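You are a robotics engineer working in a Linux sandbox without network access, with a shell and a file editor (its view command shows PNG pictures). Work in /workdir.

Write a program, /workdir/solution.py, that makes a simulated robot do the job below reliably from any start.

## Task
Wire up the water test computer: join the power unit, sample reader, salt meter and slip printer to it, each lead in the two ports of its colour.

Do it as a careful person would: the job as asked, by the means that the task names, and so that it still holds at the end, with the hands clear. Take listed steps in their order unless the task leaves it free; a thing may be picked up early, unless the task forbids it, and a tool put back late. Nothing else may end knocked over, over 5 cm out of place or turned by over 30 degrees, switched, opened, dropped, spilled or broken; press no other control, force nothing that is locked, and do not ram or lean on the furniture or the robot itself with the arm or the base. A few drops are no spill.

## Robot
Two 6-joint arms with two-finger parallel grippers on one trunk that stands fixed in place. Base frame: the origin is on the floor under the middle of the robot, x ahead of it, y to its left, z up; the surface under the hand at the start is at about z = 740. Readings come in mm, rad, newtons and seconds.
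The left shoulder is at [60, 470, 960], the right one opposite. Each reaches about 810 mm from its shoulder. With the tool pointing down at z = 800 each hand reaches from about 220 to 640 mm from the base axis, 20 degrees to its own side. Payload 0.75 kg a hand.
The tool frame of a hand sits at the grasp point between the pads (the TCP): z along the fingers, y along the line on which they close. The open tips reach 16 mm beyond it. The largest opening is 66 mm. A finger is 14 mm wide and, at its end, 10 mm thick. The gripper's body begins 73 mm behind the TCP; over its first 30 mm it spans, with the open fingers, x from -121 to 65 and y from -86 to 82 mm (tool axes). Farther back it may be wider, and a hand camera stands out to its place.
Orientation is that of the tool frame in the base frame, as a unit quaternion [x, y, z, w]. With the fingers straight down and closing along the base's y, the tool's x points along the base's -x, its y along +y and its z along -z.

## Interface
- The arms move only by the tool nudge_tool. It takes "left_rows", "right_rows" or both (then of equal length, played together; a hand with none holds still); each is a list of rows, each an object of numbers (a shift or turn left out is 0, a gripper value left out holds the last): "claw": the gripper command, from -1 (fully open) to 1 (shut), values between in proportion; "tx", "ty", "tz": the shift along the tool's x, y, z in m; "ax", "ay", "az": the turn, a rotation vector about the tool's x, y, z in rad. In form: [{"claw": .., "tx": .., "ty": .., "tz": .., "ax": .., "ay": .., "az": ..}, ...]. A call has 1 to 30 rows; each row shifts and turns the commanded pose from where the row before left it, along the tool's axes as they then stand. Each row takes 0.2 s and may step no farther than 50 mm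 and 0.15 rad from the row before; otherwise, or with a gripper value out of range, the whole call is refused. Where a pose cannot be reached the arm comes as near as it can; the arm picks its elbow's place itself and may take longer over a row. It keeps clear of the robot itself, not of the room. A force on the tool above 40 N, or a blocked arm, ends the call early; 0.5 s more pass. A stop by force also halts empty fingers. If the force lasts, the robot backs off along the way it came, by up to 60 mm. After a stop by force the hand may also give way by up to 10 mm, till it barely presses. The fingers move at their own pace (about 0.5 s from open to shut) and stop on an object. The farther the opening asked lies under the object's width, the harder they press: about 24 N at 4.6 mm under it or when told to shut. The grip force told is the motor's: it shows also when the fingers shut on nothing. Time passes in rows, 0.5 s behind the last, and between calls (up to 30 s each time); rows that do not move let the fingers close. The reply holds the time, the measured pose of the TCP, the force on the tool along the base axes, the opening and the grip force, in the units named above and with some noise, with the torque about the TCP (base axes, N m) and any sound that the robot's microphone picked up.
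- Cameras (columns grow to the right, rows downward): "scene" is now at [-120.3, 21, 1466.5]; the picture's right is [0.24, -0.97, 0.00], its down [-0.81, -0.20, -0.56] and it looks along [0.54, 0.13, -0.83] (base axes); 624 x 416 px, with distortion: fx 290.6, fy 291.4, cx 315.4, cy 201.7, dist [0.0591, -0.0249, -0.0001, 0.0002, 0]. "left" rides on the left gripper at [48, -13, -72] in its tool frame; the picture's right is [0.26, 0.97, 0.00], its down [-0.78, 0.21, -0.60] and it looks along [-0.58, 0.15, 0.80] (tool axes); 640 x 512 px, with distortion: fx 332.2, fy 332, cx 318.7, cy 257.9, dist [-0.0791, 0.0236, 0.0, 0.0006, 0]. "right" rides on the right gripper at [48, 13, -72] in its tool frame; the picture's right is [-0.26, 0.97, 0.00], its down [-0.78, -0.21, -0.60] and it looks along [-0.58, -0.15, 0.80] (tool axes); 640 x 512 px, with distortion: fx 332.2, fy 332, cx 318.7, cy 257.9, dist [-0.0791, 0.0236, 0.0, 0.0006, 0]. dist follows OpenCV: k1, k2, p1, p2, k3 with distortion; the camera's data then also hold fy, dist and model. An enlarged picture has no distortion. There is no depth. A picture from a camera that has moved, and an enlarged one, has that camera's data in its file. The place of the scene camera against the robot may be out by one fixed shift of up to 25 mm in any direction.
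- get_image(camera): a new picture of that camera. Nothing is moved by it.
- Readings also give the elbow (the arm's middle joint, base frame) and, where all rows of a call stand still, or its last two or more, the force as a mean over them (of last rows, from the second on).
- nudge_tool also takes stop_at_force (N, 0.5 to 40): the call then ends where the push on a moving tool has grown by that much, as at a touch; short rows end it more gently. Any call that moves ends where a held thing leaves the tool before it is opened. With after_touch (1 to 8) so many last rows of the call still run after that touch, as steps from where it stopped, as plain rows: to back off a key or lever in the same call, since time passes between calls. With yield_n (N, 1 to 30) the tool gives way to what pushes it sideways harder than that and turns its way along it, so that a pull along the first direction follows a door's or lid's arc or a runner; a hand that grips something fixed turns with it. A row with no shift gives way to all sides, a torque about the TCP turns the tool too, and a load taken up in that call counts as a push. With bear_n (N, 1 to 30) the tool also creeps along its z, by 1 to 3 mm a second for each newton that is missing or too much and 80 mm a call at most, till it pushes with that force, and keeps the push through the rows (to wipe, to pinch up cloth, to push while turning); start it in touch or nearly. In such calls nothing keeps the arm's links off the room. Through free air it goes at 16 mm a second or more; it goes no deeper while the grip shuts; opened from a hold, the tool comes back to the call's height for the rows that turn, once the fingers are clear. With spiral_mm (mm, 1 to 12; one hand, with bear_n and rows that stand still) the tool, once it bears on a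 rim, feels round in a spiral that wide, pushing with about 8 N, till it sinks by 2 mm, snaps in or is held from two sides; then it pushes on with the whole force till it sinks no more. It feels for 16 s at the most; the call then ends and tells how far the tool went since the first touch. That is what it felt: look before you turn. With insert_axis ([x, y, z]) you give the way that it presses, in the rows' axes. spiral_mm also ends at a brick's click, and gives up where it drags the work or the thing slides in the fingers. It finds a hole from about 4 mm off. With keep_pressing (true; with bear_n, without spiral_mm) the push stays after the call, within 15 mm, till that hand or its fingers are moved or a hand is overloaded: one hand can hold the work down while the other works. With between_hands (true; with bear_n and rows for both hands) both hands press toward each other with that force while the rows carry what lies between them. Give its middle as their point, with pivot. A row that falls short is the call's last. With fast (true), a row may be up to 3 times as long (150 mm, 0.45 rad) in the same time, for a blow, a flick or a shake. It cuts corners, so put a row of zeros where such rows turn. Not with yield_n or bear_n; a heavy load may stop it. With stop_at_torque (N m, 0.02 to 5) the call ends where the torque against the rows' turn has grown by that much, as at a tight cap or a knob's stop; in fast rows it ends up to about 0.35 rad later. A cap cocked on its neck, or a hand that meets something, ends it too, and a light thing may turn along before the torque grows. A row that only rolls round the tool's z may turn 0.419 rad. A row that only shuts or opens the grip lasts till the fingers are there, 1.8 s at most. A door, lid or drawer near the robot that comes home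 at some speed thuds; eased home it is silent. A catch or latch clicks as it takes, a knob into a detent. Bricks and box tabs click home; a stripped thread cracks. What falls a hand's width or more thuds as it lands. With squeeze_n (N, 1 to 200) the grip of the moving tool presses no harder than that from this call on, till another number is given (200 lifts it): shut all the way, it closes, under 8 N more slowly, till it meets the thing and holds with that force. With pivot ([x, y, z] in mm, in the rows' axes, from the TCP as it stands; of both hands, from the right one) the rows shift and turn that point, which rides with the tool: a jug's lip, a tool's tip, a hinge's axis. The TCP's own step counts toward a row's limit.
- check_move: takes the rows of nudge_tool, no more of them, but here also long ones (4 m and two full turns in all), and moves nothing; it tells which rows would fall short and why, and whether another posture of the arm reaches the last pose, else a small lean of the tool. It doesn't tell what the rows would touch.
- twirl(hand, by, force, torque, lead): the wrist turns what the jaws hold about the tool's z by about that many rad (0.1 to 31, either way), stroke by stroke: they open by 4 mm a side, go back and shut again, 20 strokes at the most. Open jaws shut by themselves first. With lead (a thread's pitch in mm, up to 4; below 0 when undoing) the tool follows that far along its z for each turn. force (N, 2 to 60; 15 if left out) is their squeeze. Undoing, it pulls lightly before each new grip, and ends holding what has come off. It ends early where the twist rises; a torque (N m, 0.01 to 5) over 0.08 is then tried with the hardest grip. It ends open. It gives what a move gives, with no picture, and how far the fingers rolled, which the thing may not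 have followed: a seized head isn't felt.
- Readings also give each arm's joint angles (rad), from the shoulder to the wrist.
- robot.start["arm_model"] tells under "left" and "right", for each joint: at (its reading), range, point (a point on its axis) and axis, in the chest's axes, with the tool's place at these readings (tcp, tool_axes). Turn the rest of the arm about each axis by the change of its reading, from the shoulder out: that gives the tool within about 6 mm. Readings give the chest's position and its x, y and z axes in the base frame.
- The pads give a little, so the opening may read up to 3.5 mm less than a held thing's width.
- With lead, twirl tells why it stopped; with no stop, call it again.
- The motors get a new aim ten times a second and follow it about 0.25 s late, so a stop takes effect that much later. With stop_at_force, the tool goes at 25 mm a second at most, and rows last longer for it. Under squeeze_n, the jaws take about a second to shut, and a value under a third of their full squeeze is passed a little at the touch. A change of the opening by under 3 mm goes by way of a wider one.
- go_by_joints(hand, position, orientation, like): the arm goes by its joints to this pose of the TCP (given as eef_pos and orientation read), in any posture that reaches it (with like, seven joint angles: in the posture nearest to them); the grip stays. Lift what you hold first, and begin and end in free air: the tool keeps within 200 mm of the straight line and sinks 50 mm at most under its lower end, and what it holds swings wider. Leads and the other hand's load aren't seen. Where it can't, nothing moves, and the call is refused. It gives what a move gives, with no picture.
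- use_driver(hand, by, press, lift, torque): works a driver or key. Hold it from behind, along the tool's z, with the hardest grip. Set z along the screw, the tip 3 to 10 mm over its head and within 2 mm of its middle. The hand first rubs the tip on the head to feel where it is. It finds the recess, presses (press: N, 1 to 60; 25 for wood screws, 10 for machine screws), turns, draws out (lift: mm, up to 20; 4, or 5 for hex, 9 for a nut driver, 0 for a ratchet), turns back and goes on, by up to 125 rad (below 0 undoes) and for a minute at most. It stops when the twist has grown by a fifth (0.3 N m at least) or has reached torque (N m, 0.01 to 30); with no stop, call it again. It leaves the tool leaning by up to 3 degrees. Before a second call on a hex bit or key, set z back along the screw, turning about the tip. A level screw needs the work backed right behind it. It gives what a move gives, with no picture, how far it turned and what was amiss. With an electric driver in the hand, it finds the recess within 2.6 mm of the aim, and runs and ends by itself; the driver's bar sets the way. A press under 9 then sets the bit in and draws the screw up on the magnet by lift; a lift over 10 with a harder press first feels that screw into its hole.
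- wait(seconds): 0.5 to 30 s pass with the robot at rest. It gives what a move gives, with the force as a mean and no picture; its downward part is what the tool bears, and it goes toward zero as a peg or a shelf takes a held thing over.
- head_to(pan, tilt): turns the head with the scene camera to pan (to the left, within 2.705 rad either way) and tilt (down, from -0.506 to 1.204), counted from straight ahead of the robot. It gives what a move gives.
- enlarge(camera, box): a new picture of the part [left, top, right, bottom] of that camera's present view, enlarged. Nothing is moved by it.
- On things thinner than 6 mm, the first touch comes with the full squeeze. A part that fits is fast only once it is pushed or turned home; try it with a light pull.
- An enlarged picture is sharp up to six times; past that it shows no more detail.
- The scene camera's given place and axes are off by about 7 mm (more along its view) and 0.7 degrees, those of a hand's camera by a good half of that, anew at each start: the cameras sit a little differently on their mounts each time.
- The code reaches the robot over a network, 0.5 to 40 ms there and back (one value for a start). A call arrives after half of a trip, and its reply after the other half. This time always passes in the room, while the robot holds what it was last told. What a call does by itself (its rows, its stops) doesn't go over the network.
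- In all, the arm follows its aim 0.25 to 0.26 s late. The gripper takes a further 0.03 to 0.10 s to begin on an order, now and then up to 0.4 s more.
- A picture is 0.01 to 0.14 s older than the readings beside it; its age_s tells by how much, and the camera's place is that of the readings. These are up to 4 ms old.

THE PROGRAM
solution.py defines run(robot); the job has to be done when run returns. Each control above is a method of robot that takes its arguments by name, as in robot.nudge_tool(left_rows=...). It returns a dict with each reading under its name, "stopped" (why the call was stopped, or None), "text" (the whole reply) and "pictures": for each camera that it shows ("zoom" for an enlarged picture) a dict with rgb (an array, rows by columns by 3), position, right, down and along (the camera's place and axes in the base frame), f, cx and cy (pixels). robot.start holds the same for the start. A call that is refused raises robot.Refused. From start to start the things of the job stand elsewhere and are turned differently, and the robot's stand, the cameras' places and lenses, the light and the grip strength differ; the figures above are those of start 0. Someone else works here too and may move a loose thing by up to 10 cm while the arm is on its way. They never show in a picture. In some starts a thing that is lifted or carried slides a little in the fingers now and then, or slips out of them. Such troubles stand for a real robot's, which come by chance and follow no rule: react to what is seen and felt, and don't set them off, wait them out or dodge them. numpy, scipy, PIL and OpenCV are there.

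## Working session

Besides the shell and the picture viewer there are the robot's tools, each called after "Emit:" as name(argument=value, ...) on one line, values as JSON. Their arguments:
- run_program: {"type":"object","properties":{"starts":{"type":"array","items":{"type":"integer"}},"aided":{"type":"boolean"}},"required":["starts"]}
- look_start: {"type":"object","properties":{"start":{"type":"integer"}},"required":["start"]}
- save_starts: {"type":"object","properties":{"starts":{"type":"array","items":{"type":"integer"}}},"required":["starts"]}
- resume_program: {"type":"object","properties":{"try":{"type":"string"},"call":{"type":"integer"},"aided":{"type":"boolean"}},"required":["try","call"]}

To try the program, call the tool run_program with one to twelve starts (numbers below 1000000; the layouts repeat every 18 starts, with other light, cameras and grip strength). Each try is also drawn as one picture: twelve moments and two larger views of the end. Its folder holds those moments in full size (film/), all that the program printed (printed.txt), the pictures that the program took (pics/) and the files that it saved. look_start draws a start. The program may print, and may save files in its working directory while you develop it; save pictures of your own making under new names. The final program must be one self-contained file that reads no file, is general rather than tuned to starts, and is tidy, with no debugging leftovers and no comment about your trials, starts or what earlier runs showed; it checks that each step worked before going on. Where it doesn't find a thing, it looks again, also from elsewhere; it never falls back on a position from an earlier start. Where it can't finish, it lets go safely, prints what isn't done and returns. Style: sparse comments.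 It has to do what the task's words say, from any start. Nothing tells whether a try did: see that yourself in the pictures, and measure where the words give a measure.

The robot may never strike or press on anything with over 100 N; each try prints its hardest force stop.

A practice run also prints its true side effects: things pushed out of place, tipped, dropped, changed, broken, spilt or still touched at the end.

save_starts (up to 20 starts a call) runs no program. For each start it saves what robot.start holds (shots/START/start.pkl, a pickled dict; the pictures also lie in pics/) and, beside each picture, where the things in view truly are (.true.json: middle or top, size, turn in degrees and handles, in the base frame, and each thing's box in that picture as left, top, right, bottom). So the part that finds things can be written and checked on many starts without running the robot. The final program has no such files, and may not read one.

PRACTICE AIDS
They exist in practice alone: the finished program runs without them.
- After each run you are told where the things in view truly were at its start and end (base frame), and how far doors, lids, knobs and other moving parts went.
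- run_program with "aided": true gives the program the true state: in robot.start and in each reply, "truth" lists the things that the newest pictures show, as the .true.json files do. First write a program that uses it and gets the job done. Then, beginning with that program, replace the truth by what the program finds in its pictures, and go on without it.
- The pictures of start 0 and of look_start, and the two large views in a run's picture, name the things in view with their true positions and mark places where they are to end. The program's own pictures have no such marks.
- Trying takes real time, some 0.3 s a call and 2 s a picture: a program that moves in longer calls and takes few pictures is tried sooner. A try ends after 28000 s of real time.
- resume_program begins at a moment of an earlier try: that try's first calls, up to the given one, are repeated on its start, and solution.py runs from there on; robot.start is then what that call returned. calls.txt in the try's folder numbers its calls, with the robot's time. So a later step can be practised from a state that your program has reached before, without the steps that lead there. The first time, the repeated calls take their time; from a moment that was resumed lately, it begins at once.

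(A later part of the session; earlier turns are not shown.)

View /workdir/v/m.png

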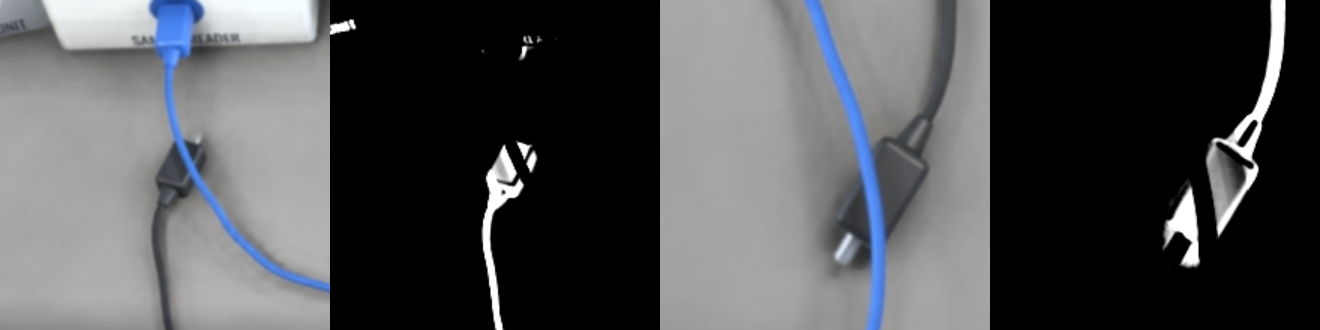

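```bash
cd /workdir; wc -l src/*.py; cat build.sh; cat t47.py; cat src/b_vision.py
```

```text
   124 src/a_geom.py
   529 src/b_vision.py
   232 src/c_arm.py
   248 src/d_bench.py
   466 src/e_hands.py
   312 src/f_job.py
    92 src/z_debug.py
  2003 total
#!/bin/bash
cd /workdir; cat src/[a-y]_*.py src/z_debug.py > solution.py; python3 -m py_compile solution.py
from t45 import *
import glob
v,d=load('049_start259',163)
ns=sorted(glob.glob('runs/049_start259/dbg/s*.pkl'))[-3:]
views=[v]+[View(pickle.load(open(ns[0],'rb')))]
for w in views:
    print([(round(float(s),2),T[:2,3].round().tolist(),round(heading(T))) for s,T in search_plugs(w,'black',lambda q:np.hypot(q[0]-335,q[1]-230)<60)])
if len(sys.argv)>1:
    w=views[1]; px=w.project([331,225,747]).astype(int); sl=np.s_[px[1]-110:px[1]+110,px[0]-110:px[0]+110]
    px=v.project([335,230,747]).astype(int); s0=np.s_[max(px[1]-110,0):px[1]+110,px[0]-110:px[0]+110]
    t=lambda a: cv2.resize(np.clip(a,0,255).astype(np.uint8),(330,330))
    g=lambda a: t(np.dstack([a*255]*3))
    cv2.imwrite('v/m.png',np.hstack([t(w.rgb[sl][...,::-1]),g(w.likeness('black')[sl]),t(v.rgb[s0][...,::-1]),g(v.likeness('black')[s0])]))


class View:
    """An enlarged (undistorted) picture, white-balanced, with the camera's pose."""

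    def __init__(self, picture, camera=None):
        self.f = picture["f"]
        self.centre = np.array([picture["cx"], picture["cy"]])
        self.given = pose(picture["position"], Rotation.from_matrix(
            np.column_stack([picture["right"], picture["down"], picture["along"]])).as_matrix())
        self.camera = self.given if camera is None else camera
        rgb = cv2.GaussianBlur(picture["rgb"].astype(np.float32), (0, 0), 1.0)
        sample = rgb[::4, ::4].reshape(-1, 3) + 1
        sample = sample[sample.mean(1) > np.percentile(sample.mean(1), 30)]
        chroma = np.log(sample[:, ::2] / sample[:, 1:2])
        cast = np.median(chroma, 0)
        for width in (0.3, 0.15, 0.1):
            near = np.linalg.norm(chroma - cast, axis=1) < width
            cast = np.median(chroma[near], 0) if near.any() else cast
        self.rgb = rgb / np.exp([cast[0], 0, cast[1]]).astype(np.float32)
        self.grey = self.rgb.mean(2)
        bright = np.clip((rgb[..., :2].min(2) - 150) / 100, 0, 1) * ndimage.maximum_filter(rgb[..., :2].min(2) > 245, 5)
        self.glare = cv2.morphologyEx(bright, cv2.MORPH_TOPHAT, np.ones((25, 25)))
        self.size = np.array(self.grey.shape[::-1])
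        self.hidden = np.zeros(self.grey.shape, np.uint8)
        # Where the plate's dark edge may show.
        self.fringe = np.zeros(self.grey.shape, bool)
        # Half the size of the plug that is looked for.
        self.body = BODY

    def project(self, points):
        c = apply(inv(self.camera), points)
        return c[..., :2] / np.maximum(c[..., 2:], 1) * self.f + self.centre

    def scale(self, points):
        """Pixels per mm at these points."""
        return self.f / np.maximum(apply(inv(self.camera), points)[..., 2], 1)

    def ray(self, pixels):
        flat = (np.asarray(pixels, float) - self.centre) / self.f
        return np.concatenate([flat, np.ones_like(flat[..., :1])], -1) @ self.camera[:3, :3].T

    def at_height(self, pixels, z):
        ray, eye = self.ray(pixels), self.camera[:3, 3]
        return eye + ray * (z - eye[2]) / np.minimum(ray[..., 2:], -1e-3)

    def shows(self, pixels):
        inside = np.all((pixels > 3) & (pixels < self.size - 4), -1)
        return inside & (sample_at(self.hidden, pixels) == 0)

    def hide_plate(self, fringe=0):
        eye = self.camera[:3, 3]
        edge = max(PLATE_FRONT + (PLATE_FRONT - eye[0]) * (z - TABLE) / (eye[2] - z) for z in (PLATE_TOP, PLATE_UNDERSIDE))
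        pixels = np.moveaxis(np.indices(self.grey.shape)[::-1], 0, -1)
        beyond = self.at_height(pixels, TABLE)[..., 0] - edge + 12
        self.hidden[beyond < 0], self.fringe = 255, beyond < fringe

    def hide_fingers(self, tool, width):
        for side in (-1, 1):
            c = finger(side, width)
            pixels = self.project(apply(tool, np.vstack([c[:4], c[:4] + 1.5 * (c[4:] - c[:4])])))
            cv2.fillConvexPoly(self.hidden, cv2.convexHull(pixels.astype(np.int32)), 255)
        margin = int(1.0 * self.scale(tool[:3, 3])) | 1
        self.hidden = cv2.dilate(self.hidden, np.ones((margin, margin), np.uint8))

    def hide_plug(self, T, colour):
        self.hidden[silhouette(self, T, colour)] = 255

    def bluish(self):
        """Black plastic is slightly blue, which shadows are not."""
        r, _, b = np.moveaxis(cv2.GaussianBlur(self.rgb, (0, 0), 1.0), -1, 0)
        return np.clip(np.log((b + 4) / (r + 4)), -0.05, 0.15)

    def tint(self, colour):
        """An image that is high on that colour and falls off at its edge."""
        r, g, b = np.moveaxis(self.rgb, -1, 0)
        if colour == "black":
            return 250 * self.bluish() - 45 * np.log(self.grey + 4)
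        if colour == "yellow":
            # Glare washes yellow out to white.
            plain = np.minimum(r, g) - b
            return np.maximum(plain, self.glare * cv2.dilate(plain, np.ones((25, 25))))
        return r - np.maximum(g, b) if colour == "red" else b - np.maximum(r, g) / 2 - r / 2

    def tints(self, colour):
        """The tint as it is and, since glare may whiten a whole edge, with such streaks filled in."""
        plain, kernel = self.tint(colour), np.ones((25, 25))
        streaks, full = cv2.morphologyEx(self.rgb.min(2), cv2.MORPH_TOPHAT, kernel), cv2.dilate(plain, kernel)
        if colour == "black":
            return plain, plain + np.clip(streaks / 30 - 0.2, 0, 1) * (full - plain)
        return plain, np.maximum(plain, np.clip(streaks / 50 - 0.3, 0, 1) * full)

    def likeness(self, colour):
        """From 0 to 1, how much each pixel looks like a lead of that colour."""
        if colour != "black":
            return np.clip((self.tint(colour) / (self.rgb.max(2) + 15) - 0.12) / 0.2, 0, 1)
        scale = np.clip(self.scale(self.at_height(self.size / 2, TABLE)), 0.9, 6.8)
        span = int(6 * scale) | 1
        closed = lambda small: ndimage.grey_erosion(ndimage.grey_closing(np.pad(small, span), span)[span:-span, span:-span], 3)
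        shade = 1 - self.grey / (coarsely(closed, self.grey) + 1)
        bluish = self.bluish()
        bluish += np.minimum(coarsely(closed, -bluish), 0)
        # Blue things tinge the table round them.
        tinged = coarsely(lambda small: ndimage.gaussian_filter(small, scale), self.likeness("blue"))
        bluish = np.minimum(bluish, np.maximum(0.15 - 2 * tinged, 0.01))
        dull = np.clip((0.35 - np.ptp(self.rgb, axis=2) / (self.rgb.max(2) + 15)) / 0.1, 0, 1)
        return np.clip((np.maximum(shade, 0.22) + 4 * bluish - 0.46) / 0.16, 0, 1) * dull


def coarsely(work, image):
    """Does this work on the image at an eighth of its size."""
    small = cv2.resize(image, None, fx=0.125, fy=0.125, interpolation=cv2.INTER_AREA)
    return cv2.resize(work(small), image.shape[::-1], interpolation=cv2.INTER_LINEAR)


def sample_at(image, pixels):
    pixels = np.asarray(pixels)
    return ndimage.map_coordinates(image, [pixels[..., 1], pixels[..., 0]], order=1, mode="nearest")


def finger(side, width):
    return (FINGER + [0, width / 2, 0]) * [1, side, 1]


def fingers(width):
    return np.vstack([finger(side, width) for side in (-1, 1)])


def find_edges(image, pixels, normals, reach):
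    """Offset along each normal to where the image falls most steeply, and by how much it falls."""
    steps = np.arange(-np.ceil(reach) - 2, np.ceil(reach) + 2.1, 0.5)
    profile = sample_at(image, pixels[:, None] + steps[None, :, None] * normals[:, None])
    fall, steps = profile[:, :-6] - profile[:, 6:], steps[3:-3]
    best = np.argmax((fall * np.exp(-0.5 * (steps / (1.2 * reach)) ** 2))[:, 1:-1], 1) + 1
    rows = np.arange(len(best))
    for _ in range(3):
        climb = (fall[rows, best + 1] > fall[rows, best]).astype(int) - (fall[rows, best - 1] > fall[rows, best])
        best = np.clip(best + climb, 1, len(steps) - 2)
    a, b, c = (fall[rows, best + k] for k in (-1, 0, 1))
    peak = (b >= a) & (b >= c)
    return steps[best] + np.clip(0.25 * (c - a) / np.maximum(2 * b - a - c, 1e-6), -0.5, 0.5), b * peak


class Fit:
    """A pose moved till a model's outlines lie on the picture's edges.

    parts holds (view, image, outline); outline(view, pose) gives model points and their outward
    image normals. prior is the expected pose, spread its doubt in mm and degrees along its own axes.
    """

    def __init__(self, start, parts, spread, reaches=(3, 2, 1.2, 0.8, 0.5, 0.5), prior=None):
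        prior = start if prior is None else prior
        pull = 1 / np.r_[spread[:3], np.radians(spread[3:])]
        self.pose, self.count, self.support, self.doubt = start, 0, 0.0, np.array(spread, float)
        for reach in reaches:
            slopes, gaps, weights = (np.concatenate(x) for x in zip(*(self.measure(*p, reach) for p in parts)))
            if len(gaps) < 8:
                self.count, self.support = 0, 0.0
                return
            off, step = to_vector(inv(prior) @ self.pose), np.zeros(6)
            for tolerance in reach * np.array([0.6, 0.4, 0.3, 0.2, 0.2]):
                w = weights / (1 + ((gaps - slopes @ step) / tolerance) ** 2) ** 2 / (0.1 + 0.3 * reach) ** 2
                system = slopes.T @ (slopes * w[:, None]) + np.diag(pull ** 2)
                step = np.linalg.solve(system, slopes.T @ (w * gaps) - pull ** 2 * off)
            self.pose = self.pose @ from_vector(step)
        self.count = len(gaps)
        self.support = float(np.mean((weights > 0.25) * np.exp(-0.5 * ((gaps - slopes @ step) / 0.25) ** 2)))
        self.doubt = np.sqrt(np.diag(np.linalg.inv(system))) * np.repeat([1, np.degrees(1)], 3)

    def measure(self, view, image, outline, reach):
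        points, normals = outline(view, self.pose)
        seen = view.shows(view.project(apply(self.pose, points)))
        points, normals = points[seen], normals[seen]
        if len(points) < 3:
            return np.zeros((0, 6)), np.zeros(0), np.zeros(0)
        pixels = view.project(apply(self.pose, points))
        scale = view.scale(apply(self.pose, points).mean(0))
        offsets, strengths = find_edges(image, pixels, normals, max(reach * scale, 1.5))
        moved = [view.project(apply(self.pose @ from_vector(1e-4 * e), points)) - pixels for e in np.eye(6)]
        slopes = np.column_stack([np.sum(m * normals, 1) for m in moved]) / 1e-4
        weights = np.clip(strengths / max(0.5 * np.percentile(strengths, 70), 6), 0, 1) ** 2
        weights *= view.shows(pixels + offsets[:, None] * normals)
        return slopes / scale, offsets / scale, weights


def along_edges(view, T, edges, inside, spacing=1.0):
    """Points along straight model edges, with image normals that point away from the point inside."""
    points, normals = [], []
    for a, b in edges:
        count = max(1, int(round(np.linalg.norm(b - a) / spacing)))
        pa, pb, pc = view.project(apply(T, [a, b, inside]))
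        normal = unit((pb - pa)[::-1] * [1, -1])
        points.append(a + (b - a) * (np.arange(count)[:, None] + 0.5) / count)
        normals.append(np.tile(normal * np.sign(normal @ (pa - pc)), (count, 1)))
    return np.vstack(points), np.vstack(normals)


def finger_outline(width):
    def outline(view, T):
        found = []
        for side in (-1, 1):
            c = finger(side, width)
            edges = [(c[0], c[2]), (c[1], c[1] + 0.6 * (c[5] - c[1])), (c[2], c[2] + 0.6 * (c[6] - c[2]))]
            if side * inv(T)[1] @ view.camera[:, 3] < width / 2 - 3:
                edges.append((c[0], c[1]))
            found.append(along_edges(view, T, edges, c[[0, 1, 2, 5, 6]].mean(0)))
        return tuple(np.vstack(x) for x in zip(*found))
    return outline


def plug_solids(view, T, colour):
    """Point clouds whose hulls are the body, the boot, the lead's first stretch and the pin."""
    eye = unit(apply(inv(T), view.camera[:3, 3]))
    across = unit(np.cross(eye, [0.8, 0.6, 0]))
    ball = ring(12) @ np.array([across, np.cross(eye, across)]) * BODY_ROUND
    body = (corners(view.body - BODY_ROUND)[:, None] + ball).reshape(-1, 3)
    boot, lead = (np.vstack([np.column_stack([np.full(12, x), ring(12) * r]) for x, r in ends])
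                  for ends in (BOOT, ((BOOT[1][0], 3.5), (-45, 4.0))))
    length, wide, high = PIN[colour]
    return body, boot, lead, corners((length / 2, wide, high)) + [BODY[0] + length / 2, 0, 0]


def silhouette(view, T, colour, parts=slice(None)):
    mask = np.zeros_like(view.hidden)
    for solid in plug_solids(view, T, colour)[parts]:
        outline = cv2.convexHull(view.project(apply(T, solid)).astype(np.int32))
        cv2.fillConvexPoly(mask, outline, 1)
        cv2.polylines(mask, [outline], True, 1, int(1.6 * view.scale(T[:3, 3])) + 1)
    return mask > 0


def hull(pixels):
    return cv2.convexHull(pixels.astype(np.float32), returnPoints=False).ravel()


def plug_outline(colour, foremost=np.inf):
    def outline(view, T):
        solids = plug_solids(view, T, colour)
        pixels = [view.project(apply(T, s)) for s in solids]
        orders = [hull(p) for p in pixels]
        margin = 0.6 * view.scale(T[:3, 3])
        from_front = apply(inv(T), view.camera[:3, 3])[0] > BODY[0]
        found = []
        for k in (0, 1):
            loop = solids[k][orders[k]]
            edges = [(a, b) for a, b in zip(loop, np.roll(loop, 1, 0)) if np.linalg.norm(a - b) > 0.5]
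            points, normals = along_edges(view, T, edges, loop.mean(0))
            keep = points[:, 0] < foremost
            for other in (1 - k, 2, 3)[:2 + from_front]:
                shape = pixels[other][orders[other]].astype(np.float32)
                keep &= [cv2.pointPolygonTest(shape, tuple(p), True) < -margin
                         for p in view.project(apply(T, points))]
            found.append((points[keep], normals[keep]))
        return tuple(np.vstack(x) for x in zip(*found))
    return outline


def oval_outline(wide, high, count):
    def outline(view, T):
        points = np.column_stack([np.zeros(count), ring(count) * [wide, high]])
        pixels = view.project(apply(T, points))
        normals = unit((np.roll(pixels, 1, 0) - np.roll(pixels, -1, 0))[:, ::-1] * [1, -1])
        return points, normals * np.sign(np.sum(normals * (pixels - pixels.mean(0)), 1))[:, None]
    return outline


def hole_outline(colour):
    wide, high = HOLE[colour]
    if colour not in FLAT_PINS:
        return oval_outline(wide, high, 24)
    edges = [(np.array([0, -wide + 0.7, s * high]), np.array([0, wide - 0.7, s * high])) for s in (-1, 1)]
    edges += [(np.array([0, s * wide, -high + 0.7]), np.array([0, s * wide, high - 0.7])) for s in (-1, 1)]
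    return lambda view, T: along_edges(view, T, edges, np.zeros(3), 0.5)


def slide(T, parts, offsets):
    """Of the pose shifted by each of these offsets, the one whose outlines meet the most edge."""
    score = np.zeros(len(offsets))
    for view, image, outline in parts:
        points, normals = outline(view, T)
        blur = max(0.4 * view.scale(T[:3, 3]), 1)
        soft = cv2.GaussianBlur(image, (0, 0), blur)
        slopes = [cv2.Sobel(soft, cv2.CV_32F, *d, scale=blur / 8) for d in ((1, 0), (0, 1))]
        pixels = view.project(apply(T, points)[None] + offsets[:, None])
        seen = view.shows(pixels)
        gx, gy = (sample_at(s, pixels) for s in slopes)
        fall = -(gx * normals[:, 0] + gy * normals[:, 1])
        score += np.sum(seen * np.maximum(fall, 0) ** 3 / (gx ** 2 + gy ** 2 + 1) / (np.abs(fall) + 4), 1)
    return pose(offsets[np.argmax(score)]) @ T


def grid(*spans):
    """All offsets within (reach, step) along each axis."""
    axes = [np.arange(-int(reach / step), int(reach / step) + 1) * step for reach, step in spans]
    return np.stack(np.meshgrid(*axes), -1).reshape(-1, len(spans)).astype(float)


def fit_mount(shots):
    """The hand camera's true place in the tool frame, from (view, opening) pictures of the fingers."""
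    parts = [(view, -view.grey, finger_outline(width)) for view, width in shots]
    start = slide(np.eye(4), parts, grid((14, 1.4), (14, 1.4), (14, 1.4)))
    fit = Fit(start, parts, (10, 10, 10, 0.5, 0.5, 0.5), (2, 1.5, 1, 0.6, 0.5, 0.5), np.eye(4))
    return inv(fit.pose) @ shots[0][0].camera, fit.support


def plug_template(view, T, colour, zoom):
    """Weights round the plug's middle: positive on body, boot and lead, negative just outside."""
    size = int(44 * view.scale(T[:3, 3]) * zoom)
    middle = view.project(T[:3, 3])
    masks = np.zeros((5, 2 * size + 1, 2 * size + 1), np.uint8)
    core = corners((7, 1.3, 1.3)) + [BOOT[1][0] - 7, 0, 0]
    for mask, solid in zip(masks, (*plug_solids(view, T, colour), core)):
        pixels = (view.project(apply(T, solid)) - middle) * zoom + size
        cv2.fillConvexPoly(mask, cv2.convexHull(np.round(pixels * 8).astype(np.int32)), 1, shift=3)
    body, boot, lead, pin, core = masks > 0
    gap = cv2.distanceTransform((~(body | boot)).astype(np.uint8), cv2.DIST_L2, 3) * 44 / size
    rim = (gap > 1) & (gap < 6) & ~lead & ~(pin & (colour == "black"))
    parts = ((0.72, body), (0.16, boot & ~body), (0.12, core & ~body & ~boot), (-0.9, rim))
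    return sum(weight * mask / max(mask.sum(), 1) for weight, mask in parts).astype(np.float32)


def search_plugs(view, colour, allowed, guess=None):
    """Lying plugs of this colour at allowed places, as (score, pose), the best first."""
    height = TABLE + BODY[2] if guess is None else guess[2, 3]
    scale = view.scale(view.at_height(view.size / 2, height) if guess is None else guess[:3, 3])
    zoom = min(1.0, 1.2 / scale)
    hidden = (view.hidden > 0) | view.fringe & (colour == "black")
    small, unknown = (cv2.resize(image.astype(np.float32), None, fx=zoom, fy=zoom, interpolation=cv2.INTER_AREA)
                      for image in (view.likeness(colour) * ~hidden, hidden))
    mass = cv2.GaussianBlur(small, (0, 0), 5 * scale * zoom)
    blob = mass - 0.6 * cv2.GaussianBlur(small, (0, 0), 16 * scale * zoom)
    peaks = np.argwhere((blob == ndimage.maximum_filter(blob, 11)) & (mass > 0.55))
    peaks = peaks[np.argsort(-blob[tuple(peaks.T)])][:, ::-1]
    places = view.at_height((peaks + 0.5) / zoom - 0.5, height)
    pad = int(150 * scale * zoom)
    padded = cv2.copyMakeBorder(small + 0.4 * unknown, pad, pad, pad, pad, cv2.BORDER_CONSTANT, value=0.4)

    def match(peak, place, yaw):
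        template = plug_template(view, pose(place) @ turn(z=yaw), colour, zoom)
        play = 12
        low, high = peak + pad - len(template) // 2 - play, peak + pad + len(template) // 2 + play + 1
        scores = cv2.matchTemplate(padded[low[1]:high[1], low[0]:high[0]], template, cv2.TM_CCORR)
        _, score, _, at = cv2.minMaxLoc(scores)
        score -= 0.08 * (abs(wrap(yaw - (0 if guess is None else heading(guess)))) > 100)
        return score, pose(view.at_height((peak + at - play + 0.5) / zoom - 0.5, height)) @ turn(z=yaw)

    found = []
    for peak, place in [c for c in zip(peaks, places) if allowed(c[1]) and view.scale(c[1]) < 2.4 * scale][:8]:
        rough = max((match(peak, place, yaw) for yaw in range(0, 360, 15)), key=lambda m: m[0])[1]
        found.append(max((match(peak, place, heading(rough) + d) for d in range(-9, 10, 3)), key=lambda m: m[0]))
    return distinct([f for f in found if f[0] > 0.4], 17)


def distinct(found, gap):
    kept = []
    for item in sorted(found, key=lambda f: -f[0]):
        if all(np.linalg.norm(item[1][:3, 3] - other[1][:3, 3]) > gap for other in kept):
            kept.append(item)
    return kept


def first_good(fits, enough):
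    """Of these fits, the first that is good enough, or else the best."""
    best = next(fits)
    while best.support < enough and (fit := next(fits, None)):
        best = fit if fit.support > best.support + 0.06 else best
    return best


def fit_plug(view, colour, guess, spread):
    """A lying plug. Its top face alone looks like a whole plug farther off, so other starts are tried too."""
    def fits():
        sight = unit(view.camera[:3, 3] - guess[:3, 3])
        for search, image in itertools.product((False, True), view.tints(colour)):
            parts = [(view, image, plug_outline(colour))]
            for start in (guess, pose(12 * sight) @ guess):
                start = slide(start, parts, grid((12, 1), (12, 1), (0, 1))) if search else start
                yield Fit(start, parts, spread, (4, 3, 2, 1.2, 0.8, 0.5, 0.5))
    return first_good(fits(), 0.9)


def fit_held(view, colour, guess, search=False):
    """The plug between the pads, where it can only have slid and pitched."""
    parts = [(view, view.tint(colour), plug_outline(colour))]
    spread, reaches = (3, 0.7, 3, 1, 4, 1), (3, 2, 1.2, 0.8, 0.5, 0.5)
    best = Fit(guess, parts, spread, reaches)
    # The front may merge with the disc behind it; where the rear fits, nothing has slid far.
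    rear = [(view, parts[0][1], plug_outline(colour, -8))]
    if search and best.support < 0.75 and Fit(guess, rear, (2, 0.7, 2, 1, 3, 1), reaches[1:]).support < 0.63:
        offsets = grid((12, 1), (0, 1), (9, 1)) @ guess[:3, :3].T
        fits = [Fit(slide(guess @ turn(y=pitch), parts, offsets), parts, spread, reaches[1:]) for pitch in range(-30, 31, 10)]
        best = max([best] + fits, key=lambda fit: fit.support * min(fit.count, 50) - 18 * abs(to_vector(inv(guess) @ fit.pose)[4]))
    return best


def long_parts(mask, scale):
    """What in this mask is as thick and long as a stretch of lead."""
    mask = cv2.morphologyEx(mask.astype(np.uint8), cv2.MORPH_OPEN, np.ones((int(1.3 * scale) | 1,) * 2))
    _, labels, boxes, _ = cv2.connectedComponentsWithStats(mask)
    return (np.hypot(boxes[:, 2], boxes[:, 3]) > 48 * scale)[labels] & (labels > 0)


def lead_shadow(view, colour, plug):
    """For each point of AROUND a lying plug: whether this view leaves room for a lead there, and whether it shows another one."""
    whole, pin = (silhouette(view, plug, colour, parts) for parts in (slice(None), slice(3, None)))
    masks = {c: view.likeness(c) * ~(whole if c == colour else pin & (c == "black")) for c in COLOURS}
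    room = np.max([*masks.values(), view.hidden > 0], 0)
    other = np.any([long_parts((masks[c] > 0.6) & (view.hidden == 0), view.scale(plug[:3, 3])) for c in COLOURS if c != colour], 0)
    pixels = view.project(apply(plug, AROUND)) + 1
    return sample_at(np.pad(room, 1, constant_values=1), pixels), sample_at(np.pad(other * 1.0, 1), pixels)


def port_parts(view, colour):
    pale = -view.rgb.min(2)
    hole = pale if colour in ("black", "blue", "red") else -view.grey
    return [(view, pale, oval_outline(DISC, DISC, 90)), (view, hole, hole_outline(colour))]


def disc_likeness(view, colour, white_share=15):
    if colour != "black":
        return view.likeness(colour)
    dull = np.ptp(view.rgb, axis=2) < 0.3 * (view.rgb.max(2) + 15)
    return np.clip(2.2 - 3 * view.grey / np.percentile(view.grey, 100 - white_share), 0, 1) * dull


def fit_port(view, colour, guess, reach, spread, least=30):
    parts = port_parts(view, colour)
    sight = unit(guess[:3, 3] - view.camera[:3, 3])
    across = unit(np.cross(sight, [0, 0, 1]))
    offsets = grid((reach, 2.5), (reach, 1.0), (reach, 1.0)) @ [sight, across, np.cross(sight, across)]
    start = slide(guess, [(view, parts[0][1], oval_outline(DISC, DISC, 36))], offsets)
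    rough = Fit(start, parts[:1], spread, (1.5, 1, 0.7), guess)
    fit = Fit(rough.pose, parts, spread, (0.8, 0.6, 0.5, 0.5), guess)
    within = view.project(apply(fit.pose, np.column_stack([np.zeros(48), ring(48) * 11])))
    within = within[view.shows(within)]
    if fit.count < least or len(within) < 8 or np.mean(sample_at(disc_likeness(view, colour, 0.5), within)) < 0.5:
        fit.support = 0.0
    return fit


def search_ports(view, colour):
    """Free ports of this colour on upright faces toward the robot, as (score, pose)."""
    height = TABLE + PORT_HEIGHT
    pale = view.rgb.min(2)
    inside = disc_likeness(view, colour)
    middle = view.at_height(view.size / 2, height)
    half = int(18 * view.scale(middle))

    def band(radius):
        mask = np.zeros((2 * half + 1, 2 * half + 1), np.float32)
        pixels = view.project(middle + np.column_stack([np.zeros(48), ring(48) * radius])) - view.project(middle)
        np.add.at(mask, tuple(np.clip(np.round(pixels + half).astype(int), 0, 2 * half).T[::-1]), 1 / 48)
        return mask

    response = cv2.filter2D(pale, -1, band(DISC + 0.7) - band(DISC - 3.5)) * cv2.filter2D(inside, -1, band(11))
    peaks = np.argwhere((response == ndimage.maximum_filter(response, half)) & (response > 5))
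    found = []
    for peak in sorted(peaks, key=lambda p: -response[tuple(p)])[:8]:
        guess = pose(view.at_height(peak[::-1], height))
        fit = Fit(guess, [(view, -pale, oval_outline(DISC - 0.4, DISC - 0.4, 48))], (25, 25, 25, 1, 1, 7), (3, 2, 1.5))
        points = np.column_stack([np.zeros(48), ring(48)])
        rim, within = (view.project(apply(fit.pose, points * r)) for r in (DISC + 0.6, DISC - 3.5))
        step = sample_at(pale, rim) - sample_at(pale, within)
        score = np.mean((step > max(0.35 * np.median(step), 12)) * sample_at(inside, within) * view.shows(rim))
        if score > 0.6:
            found.append((score + 0.2 * fit.support, pose(view.at_height(view.project(fit.pose[:3, 3]), height))))
    return found


def table_map(view, image):
    """The image as seen from straight above, on the points of MAP."""
    return cv2.remap((image * (view.hidden == 0)).astype(np.float32), view.project(MAP).astype(np.float32), None,
                     cv2.INTER_LINEAR)


def map_distance(mask):
    return ndimage.distance_transform_edt(~mask) * MAP_STEP


def search_gaps(view, colour, over, allowed):
    """Where the lead of this colour is broken by the lead of another that lies over it."""
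    tint, grey = table_map(view, view.tint(colour)), table_map(view, view.grey)
    masks = {c: table_map(view, view.likeness(c)) > 0.6 for c in COLOURS[1:] if c != over}
    labels, count = ndimage.label(masks.pop(colour) & (tint > 0.5 * ndimage.maximum_filter(tint, 9)), np.ones((3, 3)))
    pieces = [map_distance(labels == k) for k in range(1, count + 1) if np.sum(labels == k) > 45]
    clear = (map_distance(np.any([grey < 1, *masks.values()], 0)) > 4) & (grey < 0.75 * ndimage.maximum_filter(grey, 9)) & allowed(MAP)
    spans = [np.maximum(a, b) + 100 * ~clear for a, b in itertools.combinations(pieces, 2)]
    return [MAP.reshape(-1, 3)[span.argmin()] for span in spans if span.min() < 8]


def search_crossings(view, bright, dark, allowed):
    """Where these two leads cross: round such a place their colours take turns."""
    masks = {colour: table_map(view, view.likeness(colour)) > 0.6 for colour in COLOURS[1:]}
    grey = table_map(view, view.grey)
    masks["black"] = (grey < 0.68 * ndimage.grey_closing(grey, 7)) & (map_distance(np.any([grey < 1, *masks.values()], 0)) > 3.5)
    cells = np.argwhere((map_distance(masks[bright]) < 3) & (map_distance(masks[dark]) < 16) & allowed(MAP))
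    signs, votes = masks[bright] * 1.0 - masks[dark], np.zeros(MAP.shape[:2])
    for cell, radius in itertools.product(cells, (11, 15, 19, 24, 30, 36)):
        around = sample_at(signs, cell[::-1] + ring(150) * radius / MAP_STEP)
        around = around[np.abs(around) > 0.5] > 0
        votes[tuple(cell)] += np.sum(around != np.roll(around, 1)) == 4
    labels, count = ndimage.label(ndimage.binary_dilation(votes >= 3, iterations=5))
    spots = [votes * (labels == k) for k in range(1, count + 1)]
    return [MAP[spot == spot.max()].mean(0) for spot in spots if np.sum(spot >= 3) > 5]


def fit_seated(view, colour, guess, reach):
    """A port with a plug in it: the fits of the port's rim and of the plug."""
    hidden = view.hidden.copy()
    rim = [(view, -view.rgb.min(2), oval_outline(DISC - 0.2, DISC - 0.2, 72))]
    sight = unit(guess[:3, 3] - view.camera[:3, 3])
    across = unit(np.cross(sight, [0, 0, 1]))
    place = slide(guess, rim, grid((reach, 0.7), (reach, 0.7)) @ [across, np.cross(sight, across)])
    view.hide_plug(place @ shift(-BODY[0]), colour)
    port = Fit(place, rim, (6, 6, 6, 1, 1, 3), (1.5, 1, 0.8))
    view.hidden = hidden
    parts = [(view, view.tint(colour), plug_outline(colour))]
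    place = slide(port.pose @ shift(-BODY[0] - 5), parts, grid((7, 0.5), (2, 0.5)) @ port.pose[:3, :2].T)
    return port, Fit(place, parts, (5, 0.7, 0.2, 1, 0.5, 4), (1.5, 1, 0.8))


def front_gap(view, port):
    """How far a plug stands off its port, from its front edge, which is lighter than the port behind it."""
    sight = unit(apply(inv(port), view.camera[:3, 3]) * [1, 0, 1])
    edge = [-BODY_ROUND, 0, view.body[2] - BODY_ROUND] + BODY_ROUND * np.cross([0, 1, 0], sight)
    gaps = np.arange(-2, 12, 0.1)
    points = edge + np.array([[(-gap, y, 0) for y in range(-4, 5)] for gap in gaps])
    shade = np.log(sample_at(view.grey, view.project(apply(port, points))).mean(1) + 10)
    return gaps[np.argmax(ndimage.gaussian_filter1d(shade, 4, order=1))]
```

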